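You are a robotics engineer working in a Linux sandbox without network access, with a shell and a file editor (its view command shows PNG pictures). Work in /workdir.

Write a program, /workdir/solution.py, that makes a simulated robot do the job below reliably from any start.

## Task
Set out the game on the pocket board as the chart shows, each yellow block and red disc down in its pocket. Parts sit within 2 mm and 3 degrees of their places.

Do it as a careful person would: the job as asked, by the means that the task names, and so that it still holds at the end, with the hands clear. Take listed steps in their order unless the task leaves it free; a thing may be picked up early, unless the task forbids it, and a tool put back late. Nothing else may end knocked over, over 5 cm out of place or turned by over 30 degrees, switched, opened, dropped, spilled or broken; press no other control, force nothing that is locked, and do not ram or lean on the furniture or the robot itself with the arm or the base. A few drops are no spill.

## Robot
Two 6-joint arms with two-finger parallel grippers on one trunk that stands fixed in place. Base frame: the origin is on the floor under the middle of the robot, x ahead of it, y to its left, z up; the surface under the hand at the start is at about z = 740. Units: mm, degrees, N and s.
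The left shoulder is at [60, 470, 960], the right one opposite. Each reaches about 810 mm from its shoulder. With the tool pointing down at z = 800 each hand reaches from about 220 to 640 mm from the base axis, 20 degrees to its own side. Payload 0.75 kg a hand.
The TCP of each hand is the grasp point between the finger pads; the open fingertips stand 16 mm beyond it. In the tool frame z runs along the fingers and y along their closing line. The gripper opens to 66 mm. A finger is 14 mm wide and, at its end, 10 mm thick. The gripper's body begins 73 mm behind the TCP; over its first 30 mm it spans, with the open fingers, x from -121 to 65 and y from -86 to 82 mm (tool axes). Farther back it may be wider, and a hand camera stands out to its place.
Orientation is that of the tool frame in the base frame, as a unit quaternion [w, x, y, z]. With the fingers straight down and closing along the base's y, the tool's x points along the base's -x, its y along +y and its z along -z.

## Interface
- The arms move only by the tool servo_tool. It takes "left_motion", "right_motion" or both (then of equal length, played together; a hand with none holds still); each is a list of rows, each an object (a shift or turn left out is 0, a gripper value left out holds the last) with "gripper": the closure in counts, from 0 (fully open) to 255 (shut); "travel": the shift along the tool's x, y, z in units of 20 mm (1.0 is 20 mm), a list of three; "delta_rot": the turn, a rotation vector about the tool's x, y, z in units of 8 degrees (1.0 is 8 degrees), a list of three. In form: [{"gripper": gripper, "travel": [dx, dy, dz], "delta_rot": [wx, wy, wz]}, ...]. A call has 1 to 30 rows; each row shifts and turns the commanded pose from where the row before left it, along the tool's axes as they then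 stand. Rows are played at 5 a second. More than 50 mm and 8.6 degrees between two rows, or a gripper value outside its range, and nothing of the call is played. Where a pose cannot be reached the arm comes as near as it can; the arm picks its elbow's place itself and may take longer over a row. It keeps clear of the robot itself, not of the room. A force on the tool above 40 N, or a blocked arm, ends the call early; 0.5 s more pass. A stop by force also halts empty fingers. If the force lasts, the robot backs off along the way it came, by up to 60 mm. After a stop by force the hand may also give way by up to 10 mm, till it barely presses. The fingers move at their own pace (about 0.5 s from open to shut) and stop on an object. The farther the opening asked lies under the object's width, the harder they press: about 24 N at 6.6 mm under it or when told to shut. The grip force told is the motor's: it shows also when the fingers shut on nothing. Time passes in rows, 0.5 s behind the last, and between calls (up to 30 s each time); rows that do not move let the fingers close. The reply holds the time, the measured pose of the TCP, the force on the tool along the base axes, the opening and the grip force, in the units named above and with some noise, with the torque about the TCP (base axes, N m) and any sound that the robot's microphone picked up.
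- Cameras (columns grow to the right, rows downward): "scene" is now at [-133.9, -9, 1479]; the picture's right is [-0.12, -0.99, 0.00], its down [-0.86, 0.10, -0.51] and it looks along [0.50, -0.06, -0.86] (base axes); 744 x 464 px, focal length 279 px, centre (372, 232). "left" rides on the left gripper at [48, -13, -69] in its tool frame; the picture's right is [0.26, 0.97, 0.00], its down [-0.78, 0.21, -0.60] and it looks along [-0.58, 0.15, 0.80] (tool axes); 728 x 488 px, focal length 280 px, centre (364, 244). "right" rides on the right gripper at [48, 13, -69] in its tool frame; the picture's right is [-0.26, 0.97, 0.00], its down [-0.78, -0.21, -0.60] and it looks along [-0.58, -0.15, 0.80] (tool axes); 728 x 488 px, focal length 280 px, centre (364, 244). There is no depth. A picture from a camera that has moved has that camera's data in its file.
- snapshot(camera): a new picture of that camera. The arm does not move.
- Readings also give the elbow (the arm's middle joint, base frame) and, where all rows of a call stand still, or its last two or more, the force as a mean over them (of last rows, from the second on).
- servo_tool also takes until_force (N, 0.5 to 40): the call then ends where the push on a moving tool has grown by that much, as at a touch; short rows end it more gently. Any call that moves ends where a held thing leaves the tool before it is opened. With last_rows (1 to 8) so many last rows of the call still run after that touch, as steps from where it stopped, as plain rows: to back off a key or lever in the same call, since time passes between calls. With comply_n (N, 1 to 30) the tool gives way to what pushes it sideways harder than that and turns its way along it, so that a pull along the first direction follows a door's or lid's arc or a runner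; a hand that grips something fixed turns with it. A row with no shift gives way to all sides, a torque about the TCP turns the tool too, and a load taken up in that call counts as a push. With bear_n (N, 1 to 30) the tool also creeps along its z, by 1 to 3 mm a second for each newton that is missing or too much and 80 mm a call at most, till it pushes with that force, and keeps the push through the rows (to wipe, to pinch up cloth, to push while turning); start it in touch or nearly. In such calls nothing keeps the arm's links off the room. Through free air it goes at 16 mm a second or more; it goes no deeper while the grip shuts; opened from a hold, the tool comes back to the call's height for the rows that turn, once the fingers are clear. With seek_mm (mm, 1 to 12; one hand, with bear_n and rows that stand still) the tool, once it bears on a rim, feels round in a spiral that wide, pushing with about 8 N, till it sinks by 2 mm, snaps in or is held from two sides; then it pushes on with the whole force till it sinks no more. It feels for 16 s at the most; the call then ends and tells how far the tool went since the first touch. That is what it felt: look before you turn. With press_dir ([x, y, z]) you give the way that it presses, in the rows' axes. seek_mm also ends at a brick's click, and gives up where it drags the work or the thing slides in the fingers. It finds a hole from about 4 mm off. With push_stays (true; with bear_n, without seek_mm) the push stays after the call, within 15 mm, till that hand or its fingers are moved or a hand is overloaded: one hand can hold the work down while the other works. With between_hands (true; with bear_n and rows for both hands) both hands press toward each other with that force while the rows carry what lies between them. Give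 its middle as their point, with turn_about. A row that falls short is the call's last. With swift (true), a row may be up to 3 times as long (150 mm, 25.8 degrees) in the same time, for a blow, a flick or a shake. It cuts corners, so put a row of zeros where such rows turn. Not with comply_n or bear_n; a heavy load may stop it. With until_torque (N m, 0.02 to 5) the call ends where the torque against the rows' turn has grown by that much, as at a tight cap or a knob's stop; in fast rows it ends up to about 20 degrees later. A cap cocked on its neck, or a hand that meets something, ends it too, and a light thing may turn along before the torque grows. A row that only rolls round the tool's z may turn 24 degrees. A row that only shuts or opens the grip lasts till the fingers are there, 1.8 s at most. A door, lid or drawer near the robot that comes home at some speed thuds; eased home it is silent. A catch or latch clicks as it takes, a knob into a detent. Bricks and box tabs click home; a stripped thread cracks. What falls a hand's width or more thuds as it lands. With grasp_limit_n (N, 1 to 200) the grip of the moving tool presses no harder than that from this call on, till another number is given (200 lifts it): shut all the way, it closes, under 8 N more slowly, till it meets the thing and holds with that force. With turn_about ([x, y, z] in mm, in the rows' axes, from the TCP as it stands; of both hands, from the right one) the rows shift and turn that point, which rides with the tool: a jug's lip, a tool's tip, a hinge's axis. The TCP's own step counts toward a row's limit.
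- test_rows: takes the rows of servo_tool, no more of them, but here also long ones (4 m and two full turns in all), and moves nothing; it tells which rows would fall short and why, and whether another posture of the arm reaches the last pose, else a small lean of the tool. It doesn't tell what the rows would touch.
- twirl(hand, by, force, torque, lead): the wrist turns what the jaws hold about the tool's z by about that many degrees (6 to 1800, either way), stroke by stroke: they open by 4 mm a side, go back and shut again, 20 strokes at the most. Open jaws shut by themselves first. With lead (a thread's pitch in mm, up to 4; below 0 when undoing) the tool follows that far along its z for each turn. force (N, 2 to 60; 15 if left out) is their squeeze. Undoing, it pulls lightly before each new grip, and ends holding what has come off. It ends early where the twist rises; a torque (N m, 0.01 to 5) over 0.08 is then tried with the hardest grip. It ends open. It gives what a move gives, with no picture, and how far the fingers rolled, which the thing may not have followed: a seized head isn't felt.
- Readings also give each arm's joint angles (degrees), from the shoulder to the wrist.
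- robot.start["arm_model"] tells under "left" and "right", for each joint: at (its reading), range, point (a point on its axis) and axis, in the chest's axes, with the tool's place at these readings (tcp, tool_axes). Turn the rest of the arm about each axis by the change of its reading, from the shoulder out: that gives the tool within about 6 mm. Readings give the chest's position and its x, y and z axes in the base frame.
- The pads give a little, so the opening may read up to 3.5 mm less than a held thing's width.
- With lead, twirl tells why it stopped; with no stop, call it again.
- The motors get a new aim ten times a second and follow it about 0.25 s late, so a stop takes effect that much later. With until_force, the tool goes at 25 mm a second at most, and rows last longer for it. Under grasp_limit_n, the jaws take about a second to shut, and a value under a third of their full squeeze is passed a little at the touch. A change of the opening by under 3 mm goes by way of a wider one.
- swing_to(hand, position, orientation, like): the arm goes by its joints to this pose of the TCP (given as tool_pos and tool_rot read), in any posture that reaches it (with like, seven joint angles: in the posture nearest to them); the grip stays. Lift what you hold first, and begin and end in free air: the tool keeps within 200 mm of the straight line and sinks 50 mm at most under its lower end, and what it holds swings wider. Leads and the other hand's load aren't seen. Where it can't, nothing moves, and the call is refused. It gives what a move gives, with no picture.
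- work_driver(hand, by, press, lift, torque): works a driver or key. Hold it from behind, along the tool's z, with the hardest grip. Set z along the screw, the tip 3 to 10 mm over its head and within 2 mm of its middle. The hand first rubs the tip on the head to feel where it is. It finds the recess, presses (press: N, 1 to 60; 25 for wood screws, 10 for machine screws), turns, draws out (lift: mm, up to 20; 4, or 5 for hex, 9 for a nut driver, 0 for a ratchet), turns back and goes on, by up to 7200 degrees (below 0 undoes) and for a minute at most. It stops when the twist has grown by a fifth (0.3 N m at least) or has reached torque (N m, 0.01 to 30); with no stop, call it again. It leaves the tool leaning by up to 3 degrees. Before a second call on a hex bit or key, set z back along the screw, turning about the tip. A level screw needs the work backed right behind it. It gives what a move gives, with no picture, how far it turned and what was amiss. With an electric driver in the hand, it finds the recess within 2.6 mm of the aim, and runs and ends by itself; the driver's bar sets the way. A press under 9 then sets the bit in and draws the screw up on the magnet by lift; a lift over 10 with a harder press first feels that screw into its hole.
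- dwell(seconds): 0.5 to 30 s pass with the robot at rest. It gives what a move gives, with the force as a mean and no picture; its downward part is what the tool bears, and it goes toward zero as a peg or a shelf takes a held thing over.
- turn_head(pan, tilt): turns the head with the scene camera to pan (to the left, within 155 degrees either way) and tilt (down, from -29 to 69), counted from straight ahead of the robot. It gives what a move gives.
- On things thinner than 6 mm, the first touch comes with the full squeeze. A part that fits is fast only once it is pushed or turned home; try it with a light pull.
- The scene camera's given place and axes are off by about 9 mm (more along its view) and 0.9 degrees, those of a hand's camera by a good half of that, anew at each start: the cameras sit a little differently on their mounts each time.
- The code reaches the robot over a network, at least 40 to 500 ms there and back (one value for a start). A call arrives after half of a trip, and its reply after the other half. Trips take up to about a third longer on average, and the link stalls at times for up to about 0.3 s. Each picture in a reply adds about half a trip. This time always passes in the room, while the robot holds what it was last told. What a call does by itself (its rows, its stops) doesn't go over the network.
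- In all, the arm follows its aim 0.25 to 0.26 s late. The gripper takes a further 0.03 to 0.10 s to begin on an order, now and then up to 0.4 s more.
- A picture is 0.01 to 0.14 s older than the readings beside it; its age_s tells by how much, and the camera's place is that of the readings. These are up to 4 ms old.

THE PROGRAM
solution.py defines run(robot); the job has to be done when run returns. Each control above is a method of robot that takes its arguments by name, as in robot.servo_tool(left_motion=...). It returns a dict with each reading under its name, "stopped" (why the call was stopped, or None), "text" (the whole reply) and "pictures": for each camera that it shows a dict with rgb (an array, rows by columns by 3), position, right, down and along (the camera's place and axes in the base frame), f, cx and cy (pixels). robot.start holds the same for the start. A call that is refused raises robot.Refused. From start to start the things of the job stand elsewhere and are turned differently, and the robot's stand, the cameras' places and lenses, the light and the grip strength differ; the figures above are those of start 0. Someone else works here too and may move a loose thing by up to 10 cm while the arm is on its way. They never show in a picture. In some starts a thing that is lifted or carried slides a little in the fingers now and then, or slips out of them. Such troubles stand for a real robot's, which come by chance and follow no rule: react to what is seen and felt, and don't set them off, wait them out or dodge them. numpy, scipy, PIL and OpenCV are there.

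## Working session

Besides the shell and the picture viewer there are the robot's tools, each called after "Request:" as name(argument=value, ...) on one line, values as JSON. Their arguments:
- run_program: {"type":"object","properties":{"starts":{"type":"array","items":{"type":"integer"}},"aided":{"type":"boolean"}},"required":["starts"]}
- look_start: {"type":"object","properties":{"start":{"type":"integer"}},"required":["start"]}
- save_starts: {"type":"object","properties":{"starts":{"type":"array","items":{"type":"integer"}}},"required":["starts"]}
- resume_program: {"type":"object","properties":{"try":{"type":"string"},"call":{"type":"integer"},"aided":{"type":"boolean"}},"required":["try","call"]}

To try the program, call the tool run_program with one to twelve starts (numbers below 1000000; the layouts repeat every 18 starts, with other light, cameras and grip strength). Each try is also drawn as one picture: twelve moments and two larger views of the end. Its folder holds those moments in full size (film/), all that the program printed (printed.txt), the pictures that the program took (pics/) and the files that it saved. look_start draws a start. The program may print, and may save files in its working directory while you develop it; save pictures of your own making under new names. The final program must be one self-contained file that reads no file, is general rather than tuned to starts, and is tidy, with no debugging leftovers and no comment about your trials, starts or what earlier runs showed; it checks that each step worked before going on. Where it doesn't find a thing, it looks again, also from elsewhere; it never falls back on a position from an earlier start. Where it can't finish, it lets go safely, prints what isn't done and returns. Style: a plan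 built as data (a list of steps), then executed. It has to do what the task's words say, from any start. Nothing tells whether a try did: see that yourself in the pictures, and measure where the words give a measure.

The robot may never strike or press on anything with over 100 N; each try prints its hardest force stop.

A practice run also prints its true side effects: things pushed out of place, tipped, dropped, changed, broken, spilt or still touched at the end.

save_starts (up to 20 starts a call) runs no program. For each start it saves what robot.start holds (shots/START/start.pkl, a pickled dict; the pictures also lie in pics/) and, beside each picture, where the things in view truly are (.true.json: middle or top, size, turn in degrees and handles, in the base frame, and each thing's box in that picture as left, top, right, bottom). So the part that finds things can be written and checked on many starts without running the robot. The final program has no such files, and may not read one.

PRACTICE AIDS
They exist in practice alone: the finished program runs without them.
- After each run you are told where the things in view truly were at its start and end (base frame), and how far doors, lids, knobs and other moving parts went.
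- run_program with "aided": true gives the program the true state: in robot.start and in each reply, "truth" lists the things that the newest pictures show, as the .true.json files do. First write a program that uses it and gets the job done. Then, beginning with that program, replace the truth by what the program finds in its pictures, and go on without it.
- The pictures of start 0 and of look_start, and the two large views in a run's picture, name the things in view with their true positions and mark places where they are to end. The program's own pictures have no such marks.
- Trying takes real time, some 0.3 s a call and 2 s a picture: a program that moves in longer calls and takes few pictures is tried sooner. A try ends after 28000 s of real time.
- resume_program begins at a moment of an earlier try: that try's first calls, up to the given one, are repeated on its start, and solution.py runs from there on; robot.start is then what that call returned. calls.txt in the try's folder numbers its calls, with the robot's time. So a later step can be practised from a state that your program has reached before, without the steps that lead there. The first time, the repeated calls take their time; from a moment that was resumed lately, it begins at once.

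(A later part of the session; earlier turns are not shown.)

```bash
cd /workdir; cat parts/d_view.py parts/f_pieces.py
```

```text
# ---------------------------------------------------------------- pictures

NUDGES = np.array([to_pose(six) for six in 1e-4 * np.eye(7, 6)])


def bilinear(image, pixels, border=cv2.BORDER_REPLICATE):
    """The image's values at a two-dimensional array of pixels."""
    if not pixels.size:
        return np.zeros(pixels.shape[:-1])
    return cv2.remap(image, pixels.astype(np.float32), None, cv2.INTER_LINEAR, borderMode=border)


class View:
    """A picture, the pose of its camera and the fingers that stand in front of it."""

    def __init__(self, picture, pose, fingers=()):
        self.rgb = picture["rgb"].astype(np.float32)
        self.focal = picture["f"]
        self.centre = np.array([picture["cx"], picture["cy"]]) - 0.5
        self.pose = pose
        self.fingers = [(solid, inv(pose) @ place) for solid, place in fingers]
        self.grey = cv2.GaussianBlur(self.rgb.mean(2), (0, 0), 0.8)

    @property
    def eye(self):
        return self.pose[:3, 3]

    @cached_property
    def colours(self):
        """How red, yellow and blue each pixel is. Grey, which most of the picture is taken to be, gives zero."""
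        rgb = cv2.GaussianBlur(self.rgb, (0, 0), 0.7)
        sample = rgb[::4, ::4].reshape(-1, 3)
        sample = np.vstack([sample[(sample.min(1) > 45) & (sample.max(1) < 245)], np.ones(3, np.float32)])
        cast = np.median(sample / sample.mean(1, keepdims=True), 0) - 1
        r, g, b = np.moveaxis(rgb / (1 + cast * np.clip((255 - rgb.min(2, keepdims=True)) / 25, 0, 1)), -1, 0)
        return {"red": r - g - 2 * np.maximum(g - b - 0.25 * (r - b), 0),
                "yellow": np.minimum(r, g) - b - np.maximum(r - g - 0.3 * (r - b), 0),
                "blue": b - r}

    def purity(self, colour):
        """Like colours, but much the same in light and shade."""
        return np.maximum(self.colours[colour], 0) / (1.3 * self.grey + 60)

    def sample(self, image, points):
        return bilinear(image, self.project(points), cv2.BORDER_CONSTANT)

    def project(self, points):
        local = apply(inv(self.pose), points)
        return local[..., :2] / np.maximum(local[..., 2:], 1.0) * self.focal + self.centre

    def inside(self, pixels, border=0):
        return ((pixels >= border) & (pixels <= np.array(self.grey.shape[::-1]) - 1 - border)).all(-1)

    def ground(self, pixels, height):
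        """Where the rays through these pixels meet a level plane."""
        flat = (np.asarray(pixels, float) - self.centre) / self.focal
        rays = np.concatenate([flat, np.ones_like(flat[..., :1])], -1) @ self.pose[:3, :3].T
        return self.eye + rays * (height - self.eye[2]) / np.minimum(rays[..., 2:], -1e-3)

    def blockers(self, solids=()):
        return [(solid, self.pose @ place) for solid, place in self.fingers] + list(solids)

    def hidden(self, points, solids=(), grow=1.0):
        out = np.zeros(len(points), bool)
        for solid, place in self.blockers(solids):
            back = inv(place)
            out |= solid.cuts(apply(back, self.eye), apply(back, points), grow)
        return out

    def cover(self, solids):
        """Mask of the pixels that these solids cover."""
        mask = np.zeros(self.grey.shape, np.uint8)
        for solid, place in solids:
            pixels = np.clip(self.project(apply(place, solid.corners)), -2e4, 2e4)
            cv2.fillConvexPoly(mask, cv2.convexHull(np.round(pixels * 8).astype(np.int32)), 1, shift=3)
        return mask


@dataclass
class Fit:
    """A pose fitted to edges: how many edge points were looked for, how many agree, and how firmly they fix it.

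    For a piece, match tells how well it covers the patch of its colour (1 if exactly), and coloured what share of it
    shows colour that no other piece accounts for.
    """
    pose: np.ndarray
    sought: int = 0
    agreeing: int = 0
    information: np.ndarray = field(default_factory=lambda: np.zeros((6, 6)))
    match: float = 0.0
    coloured: float = 0.0

    @property
    def share(self):
        return self.agreeing / max(self.sought, 1)

    @property
    def merit(self):
        return self.share + 3 * self.match - 2

    @property
    def convincing(self):
        return self.agreeing > 30 and self.merit > 0.9 and self.coloured > 0.1


def find_edges(view, image, edges, pose, radius, steepness):
    """Looks across each edge of a body, radius pixels far, for the place where the image falls off most steeply.

    Edges are points, tangents and the directions in which the image falls; a crease has none and may fall either way.
    Gives the points, the pixels found for them, their normals there, which are creases, and what each is worth.
    """
    points, tangents, falling = edges[:, view.inside(view.project(apply(pose, edges[0])), radius + 2)]
    pixels, ahead, aside = (view.project(apply(pose, points + 0.05 * d)) for d in (0, tangents, falling))
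    normals, creases = (ahead - pixels)[:, ::-1] * [-1, 1], ~falling.any(1)
    lengths = norm(normals, axis=1) + 1e-12
    normals *= (np.where(((aside - pixels) * normals).sum(1) < 0, -1, 1) / lengths)[:, None]
    steps = np.arange(-radius - 1, radius + 1.1, 0.5)
    profiles = bilinear(image, pixels + steps[:, None, None] * normals)
    falls = np.where(creases, abs(profiles[:-2] - profiles[2:]), profiles[:-2] - profiles[2:])
    peaks = (falls[1:-1] >= falls[:-2]) & (falls[1:-1] >= falls[2:]) & (falls[1:-1] > steepness)
    best = (peaks * falls[1:-1] * (1 - 0.5 * (steps[2:-2, None] / radius) ** 2)).argmax(0)
    before, peak, after = (falls[best + k, np.arange(len(best))] for k in range(3))
    offsets = steps[best + 2] + 0.25 * np.clip((before - after) / np.minimum(before - 2 * peak + after, -1e-6), -1, 1)
    return points, pixels + normals * offsets[:, None], normals, creases, peaks.any(0) * np.minimum(lengths / 0.15, 1)


def fit_edges(targets, start, deviations, radii, swell, pivot=np.eye(4), guess=None):
    """Fits a body's pose, from the guess on, to targets(pose): a list of (view, image, edges, least steepness).

    The pose is held near start by the deviations, which count about the pivot. swell is the shift of all
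    outlines in pixels that the camera's blur is expected to cause, with its deviation.
    """
    fit, bias = Fit(start if guess is None else guess), swell[0]
    prior = np.diag(1 / np.r_[deviations, swell[1]] ** 2)
    for radius in radii:
        found = [(view, *find_edges(view, image, edges, fit.pose, radius, steepness))
                 for view, image, edges, steepness in targets(fit.pose)]
        creases, worth = (np.concatenate([entry[k] for entry in found]) for k in (-2, -1))
        scale = max(0.35, radius / 5)
        for _ in range(4):
            nudged = fit.pose @ pivot @ NUDGES @ inv(pivot)
            misses = bias * ~creases + np.hstack([((view.project(apply(nudged, points)) - pixels) * normals).sum(-1)
                                                  for view, points, pixels, normals, _, _ in found])
            slopes = np.c_[(misses[:6] - misses[6]).T / 1e-4, ~creases]
            weights = worth / (1 + (misses[6] / scale) ** 2) / (2 * scale) ** 2
            information = slopes.T @ (slopes * weights[:, None])
            away = np.r_[to_six(inv(start @ pivot) @ fit.pose @ pivot), bias - swell[0]]
            step = -np.linalg.solve(information + prior, slopes.T @ (weights * misses[6]) + prior @ away)
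            fit.pose, bias = fit.pose @ pivot @ to_pose(step) @ inv(pivot), bias + step[6]
        fit = Fit(fit.pose, len(worth), int(((worth > 0) & (abs(misses[6]) < 1)).sum()), information[:6, :6])
    return fit


# ---------------------------------------------------------------- the board

def checker_edges():
    """Points on the edges between dark and light cells, and between dark cells and the frame."""
    samples = []
    for (i, j), (di, dj) in product(CELLS, ((1, 0), (-1, 0), (0, 1), (0, -1))):
        if (i + j) % 2 == 0:
            out, along = np.array([di, dj, 0.0]), np.array([-dj, di, 0.0])
            middle = np.array([i * PITCH, j * PITCH, BOARD_TOP]) + out * PITCH / 2
            samples += [(middle + along * s, along, -out) for s in np.linspace(-28, 28, 29)]
    return np.swapaxes(np.array(samples), 0, 1)


CHECKER_EDGES = checker_edges()


def search_board(view, span, degrees, solids=()):
    """Matches the checker pattern within span of where it is expected. Gives the correlation and the pose."""
    def correlate(image, template):
        return cv2.matchTemplate(image, template, cv2.TM_CCORR)

    free = 1 - cv2.dilate(view.cover(view.blockers(solids)), np.ones((15, 15), np.uint8)).astype(np.float32)
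    parity = np.round(np.arange(-92, 93, 2.0) / PITCH) % 2
    pattern = np.where(parity[:, None] == parity, -1, 1).astype(np.float32)
    axis = np.arange(-92 - span, 93 + span, 2.0)
    plane = np.stack(np.broadcast_arrays(axis[:, None], axis, BOARD_TOP), -1)
    best = (-1.0, np.eye(4))
    for yaw in np.radians(np.arange(-degrees, degrees + 1, 2)):
        turned = apply(turn(2, yaw), plane)
        known = (view.sample(free, turned) > 0.99).astype(np.float32)
        grey = (view.sample(view.grey, turned) - 128) * known
        count = correlate(known, pattern ** 2) + 1
        total, marks = correlate(grey, pattern ** 2), correlate(known, pattern)
        variance = np.maximum(correlate(grey ** 2, pattern ** 2) - total ** 2 / count, 100 * count)
        covariance = correlate(grey, pattern) - total * marks / count
        score = covariance / np.sqrt(variance * np.maximum(count - marks ** 2 / count, 1))
        score *= np.clip(count / pattern.size, 0, 1) ** 0.25
        i, j = np.unravel_index(score.argmax(), score.shape)
        if score[i, j] > best[0]:
            best = (score[i, j], turn(2, yaw) @ shift(2 * i - span, 2 * j - span))
    return best


def fit_board(view, start, deviations, radii, solids=()):
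    def targets(pose):
        return [(view, view.grey, CHECKER_EDGES[:, ~view.hidden(apply(pose, CHECKER_EDGES[0]), solids, 1.5)], 8.0)]

    return fit_edges(targets, start, deviations, radii, (0.35, 0.3))


# ---------------------------------------------------------------- pieces in pictures

def spot_patches(view, kind, explained=()):
    """Places where a patch of the kind's colour and size shows beside the explained solids, as (strength, point)."""
    step, scale = 3.0, 15.0
    plane = np.stack(np.meshgrid(np.arange(-330, 460, step), np.arange(-540, 540, step), kind.height / 2,
                                 indexing="ij"), -1)[:, :, 0]
    open_to_view = 1 - cv2.dilate(view.cover(explained), np.ones((7, 7), np.uint8))
    shown = view.sample(np.minimum(view.purity(kind.colour), 0.25) * 4 * open_to_view, plane)
    smooth = cv2.GaussianBlur(shown, (0, 0), scale / step)
    xx, xy, yy = (cv2.Sobel(smooth, -1, *order, scale=-(scale / step) ** 2 / 4) for order in ((2, 0), (1, 1), (0, 2)))
    bump = (xx + yy) / 2 - np.hypot((xx - yy) / 2, xy)
    peaks = (bump == maximum_filter(bump, 21)) & (bump > 0.05)
    return sorted(zip(bump[peaks], plane[peaks]), key=lambda patch: -patch[0])


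class Sight:
    """What one view shows of a kind of piece. Other pieces may stand in the way, and glare may wash a face white."""

    def __init__(self, view, kind, others):
        self.view, self.kind, self.others = view, kind, others
        self.colour = view.colours[kind.colour]
        share = self.colour / cv2.dilate(np.maximum(self.colour, 1), np.ones((13, 13), np.uint8))
        self.shown = np.clip(np.minimum(view.purity(kind.colour) * 14 - 0.8, 6 * (share - kind.halo)), -0.8, 1)
        bright = np.clip((view.grey - 170) / 55, 0, 1)
        self.glare = cv2.GaussianBlur(bright * (self.shown < 0.7), (0, 0), 1.5)
        alike = view.cover(view.blockers((solid, place) for solid, place in others if solid in kind.parts + kind.studs))
        washed = cv2.morphologyEx(bright, cv2.MORPH_CLOSE, np.ones((7, 7), np.uint8))
        doubt = np.where(view.cover(view.blockers(others)), 0.15, 1 - 0.9 * washed)
        self.evidence = (self.shown * np.where(self.shown > 0, 1 - cv2.dilate(alike, np.ones((3, 3), np.uint8)), doubt)
                         ).astype(np.float32)

    def edges(self, pose):
        """The piece's outline where it shows its colour, its outline in glare, and the creases round its top faces."""
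        view, kind = self.view, self.kind
        eye, found = apply(inv(pose), view.eye), []
        for part in kind.parts + kind.studs[1:]:
            rays = part.points - eye
            facing = [(rays * faces).sum(1) < 0 for faces in (part.first, part.second)]
            outline = facing[0] != facing[1]
            wanted = outline | (facing[0] & facing[1] & (part.second[:, 2] > 0.5) & (part in kind.parts))
            points, outline, outward = part.points[wanted], outline[wanted], (part.first + part.second)[wanted]
            near, clear = points + 0.3 * outward * [1, 1, 0], np.ones(len(points), bool)
            for other in kind.parts + kind.studs:
                if other is not part:
                    clear &= ~np.where(outline, other.cuts(eye, near, 0.1, beyond=True), other.cuts(eye, near, 0.1))
            found.append(np.array([points, part.tangents[wanted], outward * outline[:, None]])[:, clear])
        edges = np.concatenate(found, 1)
        edges = edges[:, ~view.hidden(apply(pose, edges[0]), [*self.others, (BOARD_CORE, np.eye(4))])]
        outline = edges[2].any(1)
        washed = view.sample(self.glare, apply(pose, edges[0] - 1.5 * edges[2])[None])[0] > 0.4
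        return edges[:, outline & ~washed], edges[:, outline & washed], edges[:, ~outline]

    def rough_targets(self, pose):
        return [(self.view, self.shown, self.edges(pose)[0], 0.08)]

    def fine_targets(self, pose):
        coloured, washed, creases = self.edges(pose)
        return [(self.view, self.colour, np.hstack([coloured, creases]), 2.5), (self.view, self.view.grey, washed, 4.0)]

    def pixel(self, pose):
        """How many mm a pixel spans at the piece."""
        return norm(Piece(self.kind, pose).middle - self.view.eye) / self.view.focal

    def covered(self, pose, shifts):
        """How much evidence the piece covers for each of a grid of small shifts."""
        piece = Piece(self.kind, pose)
        mask = self.view.cover(piece.solids())
        x, y, w, h = cv2.boundingRect(mask)
        moves = np.clip(self.view.project(piece.middle + shifts) - self.view.project(piece.middle), -150, 150)
        pad = int(abs(moves).max()) + 1
        if not w:
            return np.zeros(shifts.shape[:2])
        window = np.pad(self.evidence, pad)[y:y + h + 2 * pad, x:x + w + 2 * pad]
        return bilinear(cv2.matchTemplate(window, mask[y:y + h, x:x + w].astype(np.float32), cv2.TM_CCORR), moves + pad)

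    def tally(self, pose):
        """The evidence against the piece's lying so, that for it, and the piece's size in pixels."""
        mask = self.view.cover(Piece(self.kind, pose).solids())
        inner, near, far = (cv2.dilate(mask, np.ones((size, size), np.uint8)) > 0
                            for size in (1, 5, 5 + int(8 / self.pixel(pose))))
        inside, around = self.evidence[inner], self.evidence[far & ~near]
        return np.maximum(-inside, 0).sum() + np.maximum(around, 0).sum(), np.maximum(inside, 0).sum(), inside.size + 1


class Finder:
    """Fits a piece to one view, or to several at once."""

    def __init__(self, views, kind, others):
        self.kind, self.sights = kind, [Sight(view, kind, others) for view in views]

    def slide(self, pose, span):
        """Slides the piece level, by span at most, till it covers the most evidence. Gives that sum and the pose."""
        steps = np.linspace(-span, span, 41)
        shifts = np.stack(np.broadcast_arrays(steps[:, None], steps, 0), -1)
        sums = sum(sight.covered(pose, shifts) for sight in self.sights)
        return sums.max(), shift(*shifts.reshape(-1, 3)[sums.argmax()]) @ pose

    def settle(self, start, pivot, deviations, guess=None):
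        """Fits the piece, first to the patches of its colour and then to the finer edges, and rates the fit."""
        radii = np.round(np.array([5, 4, 3, 2, 1.2]) / self.sights[0].pixel(start)).clip(2)
        rough = fit_edges(lambda pose: [target for sight in self.sights for target in sight.rough_targets(pose)],
                          start, deviations, radii, (0.5, 0.2), pivot, guess)
        fit = fit_edges(lambda pose: [target for sight in self.sights for target in sight.fine_targets(pose)],
                        start, deviations, (2, 1.5, 1.5), self.kind.swell, pivot, rough.pose)
        flaws, support, size = np.sum([sight.tally(fit.pose) for sight in self.sights], 0)
        fit.match, fit.coloured = 1 - flaws / (support + 0.1 * size), support / size
        return fit

    def confirm(self, pose):
        """Gives the refined pose of a piece that still lies as it was measured, else None."""
        middle = shift(z=self.kind.height / 2)
        fit = self.settle(pose, middle, spread(0.5, 0.3))
        note("confirm", fit.sought, "%.2f %.2f" % (fit.share, fit.match), to_six(inv(pose) @ fit.pose) / spread(1, 1))  # DEV
        return fit.pose if fit.match > 0.6 and norm(((fit.pose - pose) @ middle)[:3, 3]) < 4 else None

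    def held(self, tool, grip):
        """Fits the piece between the fingers. It is taken to sit firmly, unless it fits better slid or swivelled."""
        pivot, expected = inv(grip) @ shift(3, 0, 10), tool @ grip
        starts = expected @ pivot @ turn(1, np.radians([0, -9, 9, -20, 20, -33, 33])) @ inv(pivot)
        firm = self.settle(expected, pivot, spread((1.5, 0.7, 1), (0.4, 0.7, 0.5)))
        slid = [self.settle(start, pivot, spread((4, 1, 3), (0.7, 5, 0.7)), self.slide(start, 10)[1])
                for start in starts]
        handicaps = [0] + [0.1 + 0.4 * tilt_of(inv(expected) @ fit.pose) for fit in slid]
        return max(zip([firm, *slid], handicaps), key=lambda entry: entry[0].merit - entry[1])[0]

    def starts(self, near, stance):
        """Rough poses in this stance for the piece near a point: those where it can rest flat, and all."""
        kind, upright = self.kind, tilt_of(stance) == 0
        yaws = np.radians(range(0, 180 if upright else 360, 180 if upright and kind is DISC else 12))
        for span in (30, 8):
            on_board = over_board(shift(*near))
            heights = (kind.mouth - 2, DISC.seat + DISC.height) if on_board else (0,)
            matches = [self.slide(shift(*near[:2], height) @ turn(2, yaw) @ stance, span)
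                       for yaw, height in product(yaws, heights)]
            poses = [pose for _, pose in sorted(matches, key=lambda match: -match[0])]
            near = Piece(kind, poses[0]).middle
        rough = poses[:1] + [pose for pose in poses if abs(np.trace(inv(poses[0]) @ pose) - 2) < 1][:1]
        if not on_board:
            return rough, rough
        seat = seat_pose(kind, np.round(near[:2] / PITCH))
        seats = [seat @ turn(2, yaw) for yaw in (0, np.pi / 2)[:len(yaws)] if upright]
        perches = [pose @ shift(z=3) @ turn(axis, np.radians(degrees))
                   for pose, axis, degrees in product(seats, (0, 1), (-8, 8))]
        return seats, perches + rough

    def locate(self, near):
        """Fits the piece that lies near this point. Gives None if there is none.

        A piece is taken to rest flat and upright, unless it fits clearly better in another stance or leaning.
        """
        free_yaw = 8 if self.kind is BLOCK else 0.01
        flat, leaning = (spread((4, 4, 0.8), (0.7, 0.7, free_yaw)), 0.0), (spread(8, (10, 10, free_yaw)), 0.08)
        best, merit = None, 0.0
        for stance in self.kind.stances:
            pivot = shift(z=self.kind.height / 2) @ inv(stance) @ shift(*stance[:3, 3])
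            resting, every = self.starts(near, stance)
            for start, (deviations, handicap) in [*product(resting, [flat]), *product(every, [leaning])]:
                fit, handicap = self.settle(start, pivot, deviations), handicap + 0.1 * (tilt_of(stance) > 0)
                if fit.convincing and fit.merit - handicap > merit and Piece(self.kind, fit.pose).supported:
                    best, merit = fit, fit.merit - handicap
            if merit > 1.45:
                break
        note("locate", self.kind.colour, *([near, "none"] if best is None else [Piece(self.kind, best.pose).middle - [0, 0, self.kind.height / 2], "tilt %.1f yaw %.1f n %d col %.2f share %.2f match %.2f handicap %.2f" % (np.degrees(tilt_of(best.pose)), np.degrees(yaw_of(best.pose)), len(self.sights), best.coloured, best.share, best.match, best.merit - merit)]))  # DEV
        return best


# ---------------------------------------------------------------- the chart

CHART_HEIGHT = 92.0
CHART_SHAPE = Solid([(x, y, z) for y in (-205, 115) for x, z in ((-115, 0), (-115, 8), (120, 0), (120, 108))])
CHART_PRINT = Solid([(x, y, z) for y in (-190, 100) for x, z in ((-97, -20), (-97, 45), (120, -20), (120, 115))])


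def quarter_turned(cells, turns):
    return np.round(np.asarray(cells) @ turn(2, turns * np.pi / 2)[:2, :2].T, 6)


def stripe_turns(view, frame):
    """Quarter turns from the near side of a grid (row step, column step, middle) to the side with the blue stripe."""
    near_side = np.stack(np.meshgrid(np.linspace(-1.8, -1.5, 7), np.linspace(-0.8, 0.8, 9)), -1)
    return int(np.argmax([view.sample(view.colours["blue"], quarter_turned(near_side, turns) @ frame[:2] + frame[2])
                          .max(1).mean() for turns in range(4)]))


def read_chart(view):
    """Finds the grid of nine red and yellow marks. Gives the kind for each cell and the chart's pose, or None."""
    kinds, pixels = [], np.zeros((0, 2))
    for kind in KINDS:
        _, _, stats, middles = cv2.connectedComponentsWithStats((view.purity(kind.colour) > 0.2).astype(np.uint8))
        marks = middles[1:][stats[1:, cv2.CC_STAT_AREA] > 25]
        kinds, pixels = kinds + [kind] * len(marks), np.vstack([pixels, marks])
    points, grid = view.ground(pixels, CHART_HEIGHT / 2), np.c_[CELLS, np.ones(9)]
    for middle in points if len(points) >= 9 else ():
        nine = np.argsort(norm(points - middle, axis=1))[:9]
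        rows = nine[np.argsort(points[nine, 0])].reshape(3, 3)
        order = np.take_along_axis(rows, np.argsort(points[rows, 1]), 1).ravel()
        frame = np.linalg.lstsq(grid, points[order], rcond=None)[0]
        if abs(grid @ frame - points[order]).max() < 0.15 * norm(frame[1]) and not over_board(shift(*middle)):
            turns = stripe_turns(view, np.diag([PITCH, PITCH, BOARD_TOP])) - stripe_turns(view, frame)
            cells = quarter_turned(CELLS, turns).astype(int).tolist()
            pose = shift(*points[order[4], :2]) @ turn(2, np.arctan2(-frame[1, 0], frame[1, 1]))
            return {tuple(cell): kinds[k] for cell, k in zip(cells, order)}, pose
    return None
```

Request:
run_program(starts=[6012,6013,6014,6015,6016,6017,6018,6019,6020,6021,6022,6023])

```text
start 6012: the program ran to its end; ended at 1071 s after 434 calls; force stops 0; side effects: none; picture: runs/038_start6012/film.png
truly, at the start (base frame, mm): glued block middle [458.0, -332.0, 759.0], turned -166.0 degrees; thick disc middle [388.0, -244.0, 746.0], turned 50.0 degrees; glued block middle [381.0, 162.0, 759.0], turned 63.0 degrees; glued block middle [487.0, -113.0, 759.0], turned 36.0 degrees; thick disc middle [230.0, -310.0, 746.0], turned 17.0 degrees; thick disc middle [477.0, 95.0, 746.0], turned -68.0 degrees; thick disc middle [301.0, 117.0, 746.0], turned 173.0 degrees; glued block middle [309.0, -227.0, 759.0], turned 87.0 degrees; glued block middle [396.0, 43.0, 759.0], turned -17.0 degrees; yellow plug middle [381.0, 335.0, 746.0], turned -90.0 degrees; game chart middle [646.0, -115.0, 786.0], turned -88.0 degrees; yellow lead middle [271.0, 365.0, 743.0]; yellow plug middle [381.0, 395.0, 746.0], turned -90.0 degrees
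truly, at the end (base frame, mm): glued block middle [389.0, -161.0, 763.0], turned -180.0 degrees; thick disc middle [389.0, -100.0, 755.0], turned 66.0 degrees; glued block middle [327.0, -38.0, 763.0], turned 0.0 degrees; glued block middle [265.0, -100.0, 763.0], turned 89.0 degrees; thick disc middle [327.0, -161.0, 755.0], turned 33.0 degrees; thick disc middle [327.0, -101.0, 755.0], turned -84.0 degrees; thick disc middle [265.0, -38.0, 755.0], turned 174.0 degrees; glued block middle [265.0, -163.0, 763.0], turned 180.0 degrees; glued block middle [389.0, -39.0, 763.0], turned -90.0 degrees; yellow lead middle [271.0, 365.0, 743.0]; yellow plug middle [381.0, 395.0, 746.0], turned -90.0 degrees; yellow plug middle [381.0, 335.0, 746.0], turned -90.0 degrees
The game is set out.

start 6013: the program ran to its end; ended at 988 s after 419 calls; force stops 0; side effects: none; picture: runs/038_start6013/film.png
truly, at the start (base frame, mm): glued block middle [483.0, -42.0, 759.0], turned -29.0 degrees; thick disc middle [307.0, -272.0, 746.0], turned 86.0 degrees; glued block middle [480.0, -167.0, 759.0], turned -15.0 degrees; glued block middle [523.0, -331.0, 759.0], turned -176.0 degrees; thick disc middle [409.0, -279.0, 746.0], turned 102.0 degrees; thick disc middle [394.0, 205.0, 746.0], turned 156.0 degrees; thick disc middle [279.0, 174.0, 746.0], turned 45.0 degrees; glued block middle [456.0, 43.0, 759.0], turned -66.0 degrees; glued block middle [392.0, 87.0, 759.0], turned -100.0 degrees; game chart middle [645.0, -141.0, 786.0], turned -92.0 degrees; yellow plug middle [381.0, 335.0, 746.0], turned -90.0 degrees; yellow lead middle [271.0, 365.0, 743.0]; yellow plug middle [381.0, 395.0, 746.0], turned -90.0 degrees
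truly, at the end (base frame, mm): glued block middle [266.0, -100.0, 763.0], turned 90.0 degrees; thick disc middle [327.0, -162.0, 755.0], turned 100.0 degrees; glued block middle [389.0, -162.0, 763.0], turned 0.0 degrees; glued block middle [264.0, -162.0, 763.0], turned 90.0 degrees; thick disc middle [388.0, -100.0, 755.0], turned 118.0 degrees; thick disc middle [327.0, -100.0, 755.0], turned 114.0 degrees; thick disc middle [266.0, -38.0, 755.0], turned 31.0 degrees; glued block middle [389.0, -38.0, 763.0], turned -90.0 degrees; glued block middle [326.0, -37.0, 763.0], turned -180.0 degrees; yellow lead middle [271.0, 365.0, 743.0]; yellow plug middle [381.0, 395.0, 746.0], turned -90.0 degrees; yellow plug middle [381.0, 335.0, 746.0], turned -90.0 degrees
The game is set out.

start 6014: the program ran to its end; ended at 1345 s after 552 calls; force stops 0; side effects: none; picture: runs/038_start6014/film.png
truly, at the start (base frame, mm): glued block middle [490.0, -256.0, 759.0], turned -117.0 degrees; thick disc middle [408.0, -234.0, 746.0], turned -124.0 degrees; glued block middle [497.0, -189.0, 759.0], turned -109.0 degrees; glued block middle [372.0, 212.0, 759.0], turned -101.0 degrees; thick disc middle [585.0, -284.0, 746.0], turned -14.0 degrees; thick disc middle [389.0, 32.0, 746.0], turned 119.0 degrees; thick disc middle [467.0, -16.0, 746.0], turned -1.0 degrees; glued block middle [470.0, 52.0, 759.0], turned -126.0 degrees; glued block middle [464.0, -101.0, 759.0], turned 170.0 degrees; game chart middle [653.0, -83.0, 786.0], turned -88.0 degrees; yellow plug middle [381.0, 335.0, 746.0], turned -90.0 degrees; yellow lead middle [271.0, 365.0, 743.0]
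truly, at the end (base frame, mm): glued block middle [266.0, -161.0, 763.0], turned 90.0 degrees; thick disc middle [327.0, -162.0, 755.0], turned -109.0 degrees; glued block middle [389.0, -162.0, 763.0], turned -90.0 degrees; glued block middle [327.0, -37.0, 763.0], turned 180.0 degrees; thick disc middle [327.0, -100.0, 755.0], turned 31.0 degrees; thick disc middle [266.0, -38.0, 755.0], turned 0.0 degrees; thick disc middle [389.0, -101.0, 755.0], turned -1.0 degrees; glued block middle [389.0, -38.0, 763.0], turned 180.0 degrees; glued block middle [266.0, -100.0, 763.0], turned 0.0 degrees; yellow lead middle [271.0, 365.0, 743.0]; yellow plug middle [381.0, 395.0, 746.0], turned -90.0 degrees; yellow plug middle [381.0, 335.0, 746.0], turned -90.0 degrees
Looking again: a red disc does not go into its pocket.
The game is set out.

start 6015: the program ran to its end; ended at 1078 s after 428 calls; force stops 0; side effects: none; picture: runs/038_start6015/film.png
truly, at the start (base frame, mm): glued block middle [355.0, -398.0, 759.0], turned -33.0 degrees; thick disc middle [446.0, -328.0, 746.0], turned -126.0 degrees; glued block middle [366.0, -301.0, 759.0], turned 81.0 degrees; glued block middle [542.0, -371.0, 759.0], turned -175.0 degrees; thick disc middle [270.0, -320.0, 746.0], turned -170.0 degrees; thick disc middle [539.0, 71.0, 746.0], turned -126.0 degrees; thick disc middle [296.0, 140.0, 746.0], turned 79.0 degrees; glued block middle [287.0, 53.0, 759.0], turned -171.0 degrees; glued block middle [402.0, 7.0, 759.0], turned 50.0 degrees; yellow plug middle [381.0, 285.0, 746.0], turned -90.0 degrees; yellow lead middle [271.0, 315.0, 743.0]; yellow plug middle [381.0, 345.0, 746.0], turned -90.0 degrees; game chart middle [638.0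, -152.0, 786.0], turned -92.0 degrees
truly, at the end (base frame, mm): glued block middle [265.0, -212.0, 763.0], turned -180.0 degrees; thick disc middle [389.0, -150.0, 755.0], turned -96.0 degrees; glued block middle [265.0, -151.0, 763.0], turned 90.0 degrees; glued block middle [388.0, -212.0, 763.0], turned 180.0 degrees; thick disc middle [326.0, -212.0, 755.0], turned -155.0 degrees; thick disc middle [265.0, -88.0, 755.0], turned 144.0 degrees; thick disc middle [327.0, -150.0, 755.0], turned 124.0 degrees; glued block middle [327.0, -89.0, 763.0], turned 180.0 degrees; glued block middle [389.0, -88.0, 763.0], turned 89.0 degrees; yellow plug middle [381.0, 345.0, 746.0], turned -90.0 degrees; yellow lead middle [271.0, 315.0, 743.0]; yellow plug middle [381.0, 285.0, 746.0], turned -90.0 degrees
The game is set out.

start 6016: the program ran to its end; ended at 1238 s after 475 calls; force stops 0; side effects: none; picture: runs/038_start6016/film.png
truly, at the start (base frame, mm): glued block middle [582.0, -83.0, 759.0], turned 83.0 degrees; thick disc middle [602.0, -339.0, 746.0], turned -125.0 degrees; glued block middle [474.0, -334.0, 759.0], turned 35.0 degrees; glued block middle [473.0, 201.0, 759.0], turned 78.0 degrees; thick disc middle [424.0, -229.0, 746.0], turned -174.0 degrees; thick disc middle [522.0, -247.0, 746.0], turned 16.0 degrees; thick disc middle [346.0, 121.0, 746.0], turned 153.0 degrees; glued block middle [686.0, 76.0, 759.0], turned 37.0 degrees; glued block middle [578.0, 25.0, 759.0], turned 36.0 degrees; yellow plug middle [481.0, 335.0, 746.0], turned -90.0 degrees; yellow lead middle [371.0, 365.0, 743.0]; yellow plug middle [481.0, 395.0, 746.0], turned -90.0 degrees
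truly, at the end (base frame, mm): glued block middle [488.0, -162.0, 763.0], turned 90.0 degrees; thick disc middle [488.0, -100.0, 755.0], turned -95.0 degrees; glued block middle [365.0, -161.0, 763.0], turned 90.0 degrees; glued block middle [427.0, -38.0, 763.0], turned 0.0 degrees; thick disc middle [427.0, -162.0, 755.0], turned -174.0 degrees; thick disc middle [428.0, -100.0, 755.0], turned 17.0 degrees; thick disc middle [365.0, -38.0, 755.0], turned 138.0 degrees; glued block middle [489.0, -38.0, 763.0], turned 0.0 degrees; glued block middle [364.0, -100.0, 763.0], turned 0.0 degrees; yellow lead middle [371.0, 365.0, 743.0]; yellow plug middle [481.0, 395.0, 746.0], turned -90.0 degrees; yellow plug middle [481.0, 335.0, 746.0], turned -90.0 degrees
Looking again: a yellow block is not where it was.
The game is set out.

start 6017: the program ran to its end; ended at 1176 s after 506 calls; force stops 0; side effects: none; picture: runs/038_start6017/film.png
truly, at the start (base frame, mm): glued block middle [283.0, -198.0, 759.0], turned 34.0 degrees; thick disc middle [510.0, -248.0, 746.0], turned 17.0 degrees; glued block middle [525.0, -5.0, 759.0], turned 108.0 degrees; glued block middle [433.0, 135.0, 759.0], turned 30.0 degrees; thick disc middle [268.0, -269.0, 746.0], turned -173.0 degrees; thick disc middle [583.0, 180.0, 746.0], turned -80.0 degrees; thick disc middle [331.0, 124.0, 746.0], turned 31.0 degrees; glued block middle [517.0, 76.0, 759.0], turned -102.0 degrees; glued block middle [326.0, 238.0, 759.0], turned -150.0 degrees; yellow plug middle [431.0, 385.0, 746.0], turned -90.0 degrees; yellow lead middle [321.0, 415.0, 743.0]; yellow plug middle [431.0, 445.0, 746.0], turned -90.0 degrees
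truly, at the end (base frame, mm): glued block middle [315.0, -111.0, 763.0], turned 90.0 degrees; thick disc middle [439.0, -50.0, 755.0], turned 32.0 degrees; glued block middle [439.0, -112.0, 763.0], turned 90.0 degrees; glued block middle [378.0, 12.0, 763.0], turned 0.0 degrees; thick disc middle [377.0, -111.0, 755.0], turned -158.0 degrees; thick disc middle [377.0, -50.0, 755.0], turned -111.0 degrees; thick disc middle [315.0, 13.0, 755.0], turned 16.0 degrees; glued block middle [438.0, 13.0, 763.0], turned -180.0 degrees; glued block middle [315.0, -49.0, 763.0], turned 180.0 degrees; yellow lead middle [321.0, 415.0, 743.0]; yellow plug middle [431.0, 385.0, 746.0], turned -90.0 degrees; yellow plug middle [431.0, 445.0, 746.0], turned -90.0 degrees
Looking again: a yellow block is not where it was.
The game is set out.

start 6018: the program ran to its end; ended at 1251 s after 551 calls; force stops 0; side effects: none; picture: runs/038_start6018/film.png
truly, at the start (base frame, mm): glued block middle [327.0, -206.0, 759.0], turned -131.0 degrees; thick disc middle [458.0, -189.0, 746.0], turned -171.0 degrees; glued block middle [586.0, -98.0, 759.0], turned 13.0 degrees; glued block middle [555.0, 320.0, 759.0], turned 22.0 degrees; thick disc middle [558.0, -10.0, 746.0], turned -135.0 degrees; thick disc middle [452.0, 260.0, 746.0], turned -178.0 degrees; thick disc middle [379.0, 143.0, 746.0], turned 38.0 degrees; glued block middle [499.0, 158.0, 759.0], turned 40.0 degrees; glued block middle [610.0, 208.0, 759.0], turned 170.0 degrees; yellow plug middle [481.0, 435.0, 746.0], turned -90.0 degrees; yellow lead middle [371.0, 465.0, 743.0]; yellow plug middle [481.0, 495.0, 746.0], turned -90.0 degrees
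truly, at the end (base frame, mm): glued block middle [364.0, -63.0, 763.0], turned -90.0 degrees; thick disc middle [427.0, -62.0, 755.0], turned 154.0 degrees; glued block middle [490.0, -62.0, 763.0], turned 0.0 degrees; glued block middle [364.0, 0.0, 763.0], turned 0.0 degrees; thick disc middle [488.0, 0.0, 755.0], turned -120.0 degrees; thick disc middle [426.0, 0.0, 755.0], turned 153.0 degrees; thick disc middle [364.0, 62.0, 755.0], turned 23.0 degrees; glued block middle [427.0, 61.0, 763.0], turned 0.0 degrees; glued block middle [489.0, 62.0, 763.0], turned -180.0 degrees; yellow lead middle [371.0, 465.0, 743.0]; yellow plug middle [481.0, 435.0, 746.0], turned -90.0 degrees; yellow plug middle [481.0, 495.0, 746.0], turned -90.0 degrees
The game is set out.

start 6019: the program ran to its end; ended at 1125 s after 471 calls; force stops 0; side effects: none; picture: runs/038_start6019/film.png
truly, at the start (base frame, mm): glued block middle [413.0, -250.0, 759.0], turned -2.0 degrees; thick disc middle [626.0, -257.0, 746.0], turned 12.0 degrees; glued block middle [535.0, -87.0, 759.0], turned 154.0 degrees; glued block middle [524.0, 17.0, 759.0], turned 172.0 degrees; thick disc middle [298.0, -251.0, 746.0], turned 119.0 degrees; thick disc middle [523.0, 154.0, 746.0], turned 49.0 degrees; thick disc middle [337.0, 129.0, 746.0], turned -173.0 degrees; glued block middle [376.0, 197.0, 759.0], turned -54.0 degrees; glued block middle [427.0, 134.0, 759.0], turned 46.0 degrees; yellow plug middle [431.0, 385.0, 746.0], turned -90.0 degrees; yellow lead middle [321.0, 415.0, 743.0]
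truly, at the end (base frame, mm): glued block middle [314.0, -112.0, 763.0], turned 0.0 degrees; thick disc middle [438.0, -50.0, 755.0], turned 42.0 degrees; glued block middle [439.0, -111.0, 763.0], turned 180.0 degrees; glued block middle [439.0, 12.0, 763.0], turned 180.0 degrees; thick disc middle [377.0, -111.0, 755.0], turned 134.0 degrees; thick disc middle [377.0, -49.0, 755.0], turned 20.0 degrees; thick disc middle [315.0, 12.0, 755.0], turned 174.0 degrees; glued block middle [315.0, -50.0, 763.0], turned -90.0 degrees; glued block middle [376.0, 13.0, 763.0], turned 0.0 degrees; yellow lead middle [321.0, 415.0, 743.0]; yellow plug middle [431.0, 385.0, 746.0], turned -90.0 degrees; yellow plug middle [431.0, 445.0, 746.0], turned -90.0 degrees
The game is set out.

start 6020: the program ran to its end; ended at 1374 s after 527 calls; force stops 0; side effects: none; picture: runs/038_start6020/film.png
truly, at the start (base frame, mm): glued block middle [528.0, -147.0, 759.0], turned 62.0 degrees; thick disc middle [424.0, -274.0, 746.0], turned -95.0 degrees; glued block middle [518.0, -29.0, 759.0], turned -151.0 degrees; glued block middle [469.0, -205.0, 759.0], turned 79.0 degrees; thick disc middle [263.0, -231.0, 746.0], turned 63.0 degrees; thick disc middle [601.0, 89.0, 746.0], turned -42.0 degrees; thick disc middle [399.0, 125.0, 746.0], turned 163.0 degrees; glued block middle [532.0, 57.0, 759.0], turned 85.0 degrees; glued block middle [465.0, 214.0, 759.0], turned 137.0 degrees; yellow plug middle [431.0, 385.0, 746.0], turned -90.0 degrees; yellow lead middle [321.0, 415.0, 743.0]; yellow plug middle [431.0, 445.0, 746.0], turned -90.0 degrees
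truly, at the end (base frame, mm): glued block middle [439.0, -112.0, 763.0], turned 91.0 degrees; thick disc middle [377.0, -111.0, 755.0], turned -81.0 degrees; glued block middle [315.0, -51.0, 763.0], turned -180.0 degrees; glued block middle [315.0, -112.0, 763.0], turned 89.0 degrees; thick disc middle [377.0, -50.0, 755.0], turned 18.0 degrees; thick disc middle [439.0, -51.0, 755.0], turned -72.0 degrees; thick disc middle [315.0, 12.0, 755.0], turned 148.0 degrees; glued block middle [439.0, 12.0, 763.0], turned 0.0 degrees; glued block middle [377.0, 12.0, 763.0], turned 91.0 degrees; yellow lead middle [321.0, 415.0, 743.0]; yellow plug middle [431.0, 385.0, 746.0], turned -90.0 degrees; yellow plug middle [431.0, 445.0, 746.0], turned -90.0 degrees
Looking again: the right arm was stopped: stopped in row 6 (right hand): the held thing left the tool; the commanded pose is now the measured one.
The game is set out.

start 6021: the program ran to its end; ended at 1168 s after 512 calls; force stops 0; side effects: none; picture: runs/038_start6021/film.png
truly, at the start (base frame, mm): glued block middle [482.0, -179.0, 759.0], turned 38.0 degrees; thick disc middle [361.0, -254.0, 746.0], turned 0.0 degrees; glued block middle [540.0, -275.0, 759.0], turned -27.0 degrees; glued block middle [473.0, 117.0, 759.0], turned -67.0 degrees; thick disc middle [263.0, -367.0, 746.0], turned 56.0 degrees; thick disc middle [444.0, 46.0, 746.0], turned -33.0 degrees; thick disc middle [264.0, 74.0, 746.0], turned -147.0 degrees; glued block middle [424.0, -298.0, 759.0], turned 68.0 degrees; glued block middle [465.0, -93.0, 759.0], turned 80.0 degrees
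truly, at the end (base frame, mm): glued block middle [388.0, -163.0, 763.0], turned 90.0 degrees; thick disc middle [389.0, -100.0, 755.0], turned 15.0 degrees; glued block middle [265.0, -99.0, 763.0], turned 0.0 degrees; glued block middle [327.0, -38.0, 763.0], turned -90.0 degrees; thick disc middle [327.0, -163.0, 755.0], turned 85.0 degrees; thick disc middle [327.0, -100.0, 755.0], turned -3.0 degrees; thick disc middle [266.0, -38.0, 755.0], turned -147.0 degrees; glued block middle [266.0, -162.0, 763.0], turned -90.0 degrees; glued block middle [389.0, -38.0, 763.0], turned -179.0 degrees; yellow lead middle [271.0, 365.0, 743.0]; yellow plug middle [381.0, 395.0, 746.0], turned -90.0 degrees; yellow plug middle [381.0, 335.0, 746.0], turned -90.0 degrees
The game is set out.

start 6022: the program ran to its end; ended at 1125 s after 423 calls; force stops 0; side effects: none; picture: runs/038_start6022/film.png
truly, at the start (base frame, mm): glued block middle [518.0, 109.0, 759.0], turned 151.0 degrees; thick disc middle [442.0, -246.0, 746.0], turned 66.0 degrees; glued block middle [520.0, -241.0, 759.0], turned 42.0 degrees; glued block middle [458.0, 186.0, 759.0], turned -2.0 degrees; thick disc middle [277.0, -234.0, 746.0], turned -130.0 degrees; thick disc middle [509.0, -51.0, 746.0], turned -149.0 degrees; thick disc middle [280.0, 129.0, 746.0], turned 158.0 degrees; glued block middle [604.0, 154.0, 759.0], turned 82.0 degrees; glued block middle [381.0, 137.0, 759.0], turned 82.0 degrees; yellow plug middle [431.0, 385.0, 746.0], turned -90.0 degrees; yellow lead middle [321.0, 415.0, 743.0]; game chart middle [710.0, -57.0, 786.0], turned -85.0 degrees
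truly, at the end (base frame, mm): glued block middle [439.0, 12.0, 763.0], turned 90.0 degrees; thick disc middle [377.0, -112.0, 755.0], turned 81.0 degrees; glued block middle [439.0, -112.0, 763.0], turned 90.0 degrees; glued block middle [376.0, 12.0, 763.0], turned 180.0 degrees; thick disc middle [377.0, -49.0, 755.0], turned -144.0 degrees; thick disc middle [439.0, -50.0, 755.0], turned -134.0 degrees; thick disc middle [315.0, 12.0, 755.0], turned 143.0 degrees; glued block middle [315.0, -112.0, 763.0], turned 0.0 degrees; glued block middle [316.0, -50.0, 763.0], turned -90.0 degrees; yellow lead middle [321.0, 415.0, 743.0]; yellow plug middle [431.0, 385.0, 746.0], turned -90.0 degrees; yellow plug middle [431.0, 445.0, 746.0], turned -90.0 degrees
The game is set out.

start 6023: the program ran to its end; ended at 1211 s after 491 calls; force stops 0; side effects: none; picture: runs/038_start6023/film.png
truly, at the start (base frame, mm): glued block middle [298.0, -256.0, 759.0], turned -85.0 degrees; thick disc middle [437.0, -276.0, 746.0], turned -30.0 degrees; glued block middle [594.0, -169.0, 759.0], turned -34.0 degrees; glued block middle [583.0, -94.0, 759.0], turned -102.0 degrees; thick disc middle [652.0, -255.0, 746.0], turned -74.0 degrees; thick disc middle [524.0, 169.0, 746.0], turned -143.0 degrees; thick disc middle [483.0, 49.0, 746.0], turned -41.0 degrees; glued block middle [575.0, 73.0, 759.0], turned 171.0 degrees; glued block middle [328.0, 152.0, 759.0], turned -116.0 degrees; yellow lead middle [371.0, 365.0, 743.0]; yellow plug middle [481.0, 335.0, 746.0], turned -90.0 degrees; yellow plug middle [481.0, 395.0, 746.0], turned -90.0 degrees
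truly, at the end (base frame, mm): glued block middle [364.0, -163.0, 763.0], turned -90.0 degrees; thick disc middle [427.0, -163.0, 755.0], turned -15.0 degrees; glued block middle [489.0, -162.0, 763.0], turned 0.0 degrees; glued block middle [488.0, -38.0, 763.0], turned -90.0 degrees; thick disc middle [489.0, -101.0, 755.0], turned -58.0 degrees; thick disc middle [365.0, -38.0, 755.0], turned -173.0 degrees; thick disc middle [426.0, -100.0, 755.0], turned 34.0 degrees; glued block middle [366.0, -101.0, 763.0], turned 90.0 degrees; glued block middle [427.0, -38.0, 763.0], turned -180.0 degrees; yellow lead middle [371.0, 365.0, 743.0]; yellow plug middle [481.0, 395.0, 746.0], turned -90.0 degrees; yellow plug middle [481.0, 335.0, 746.0], turned -90.0 degrees
Looking again: a yellow block is not where it was.
The game is set out.
```

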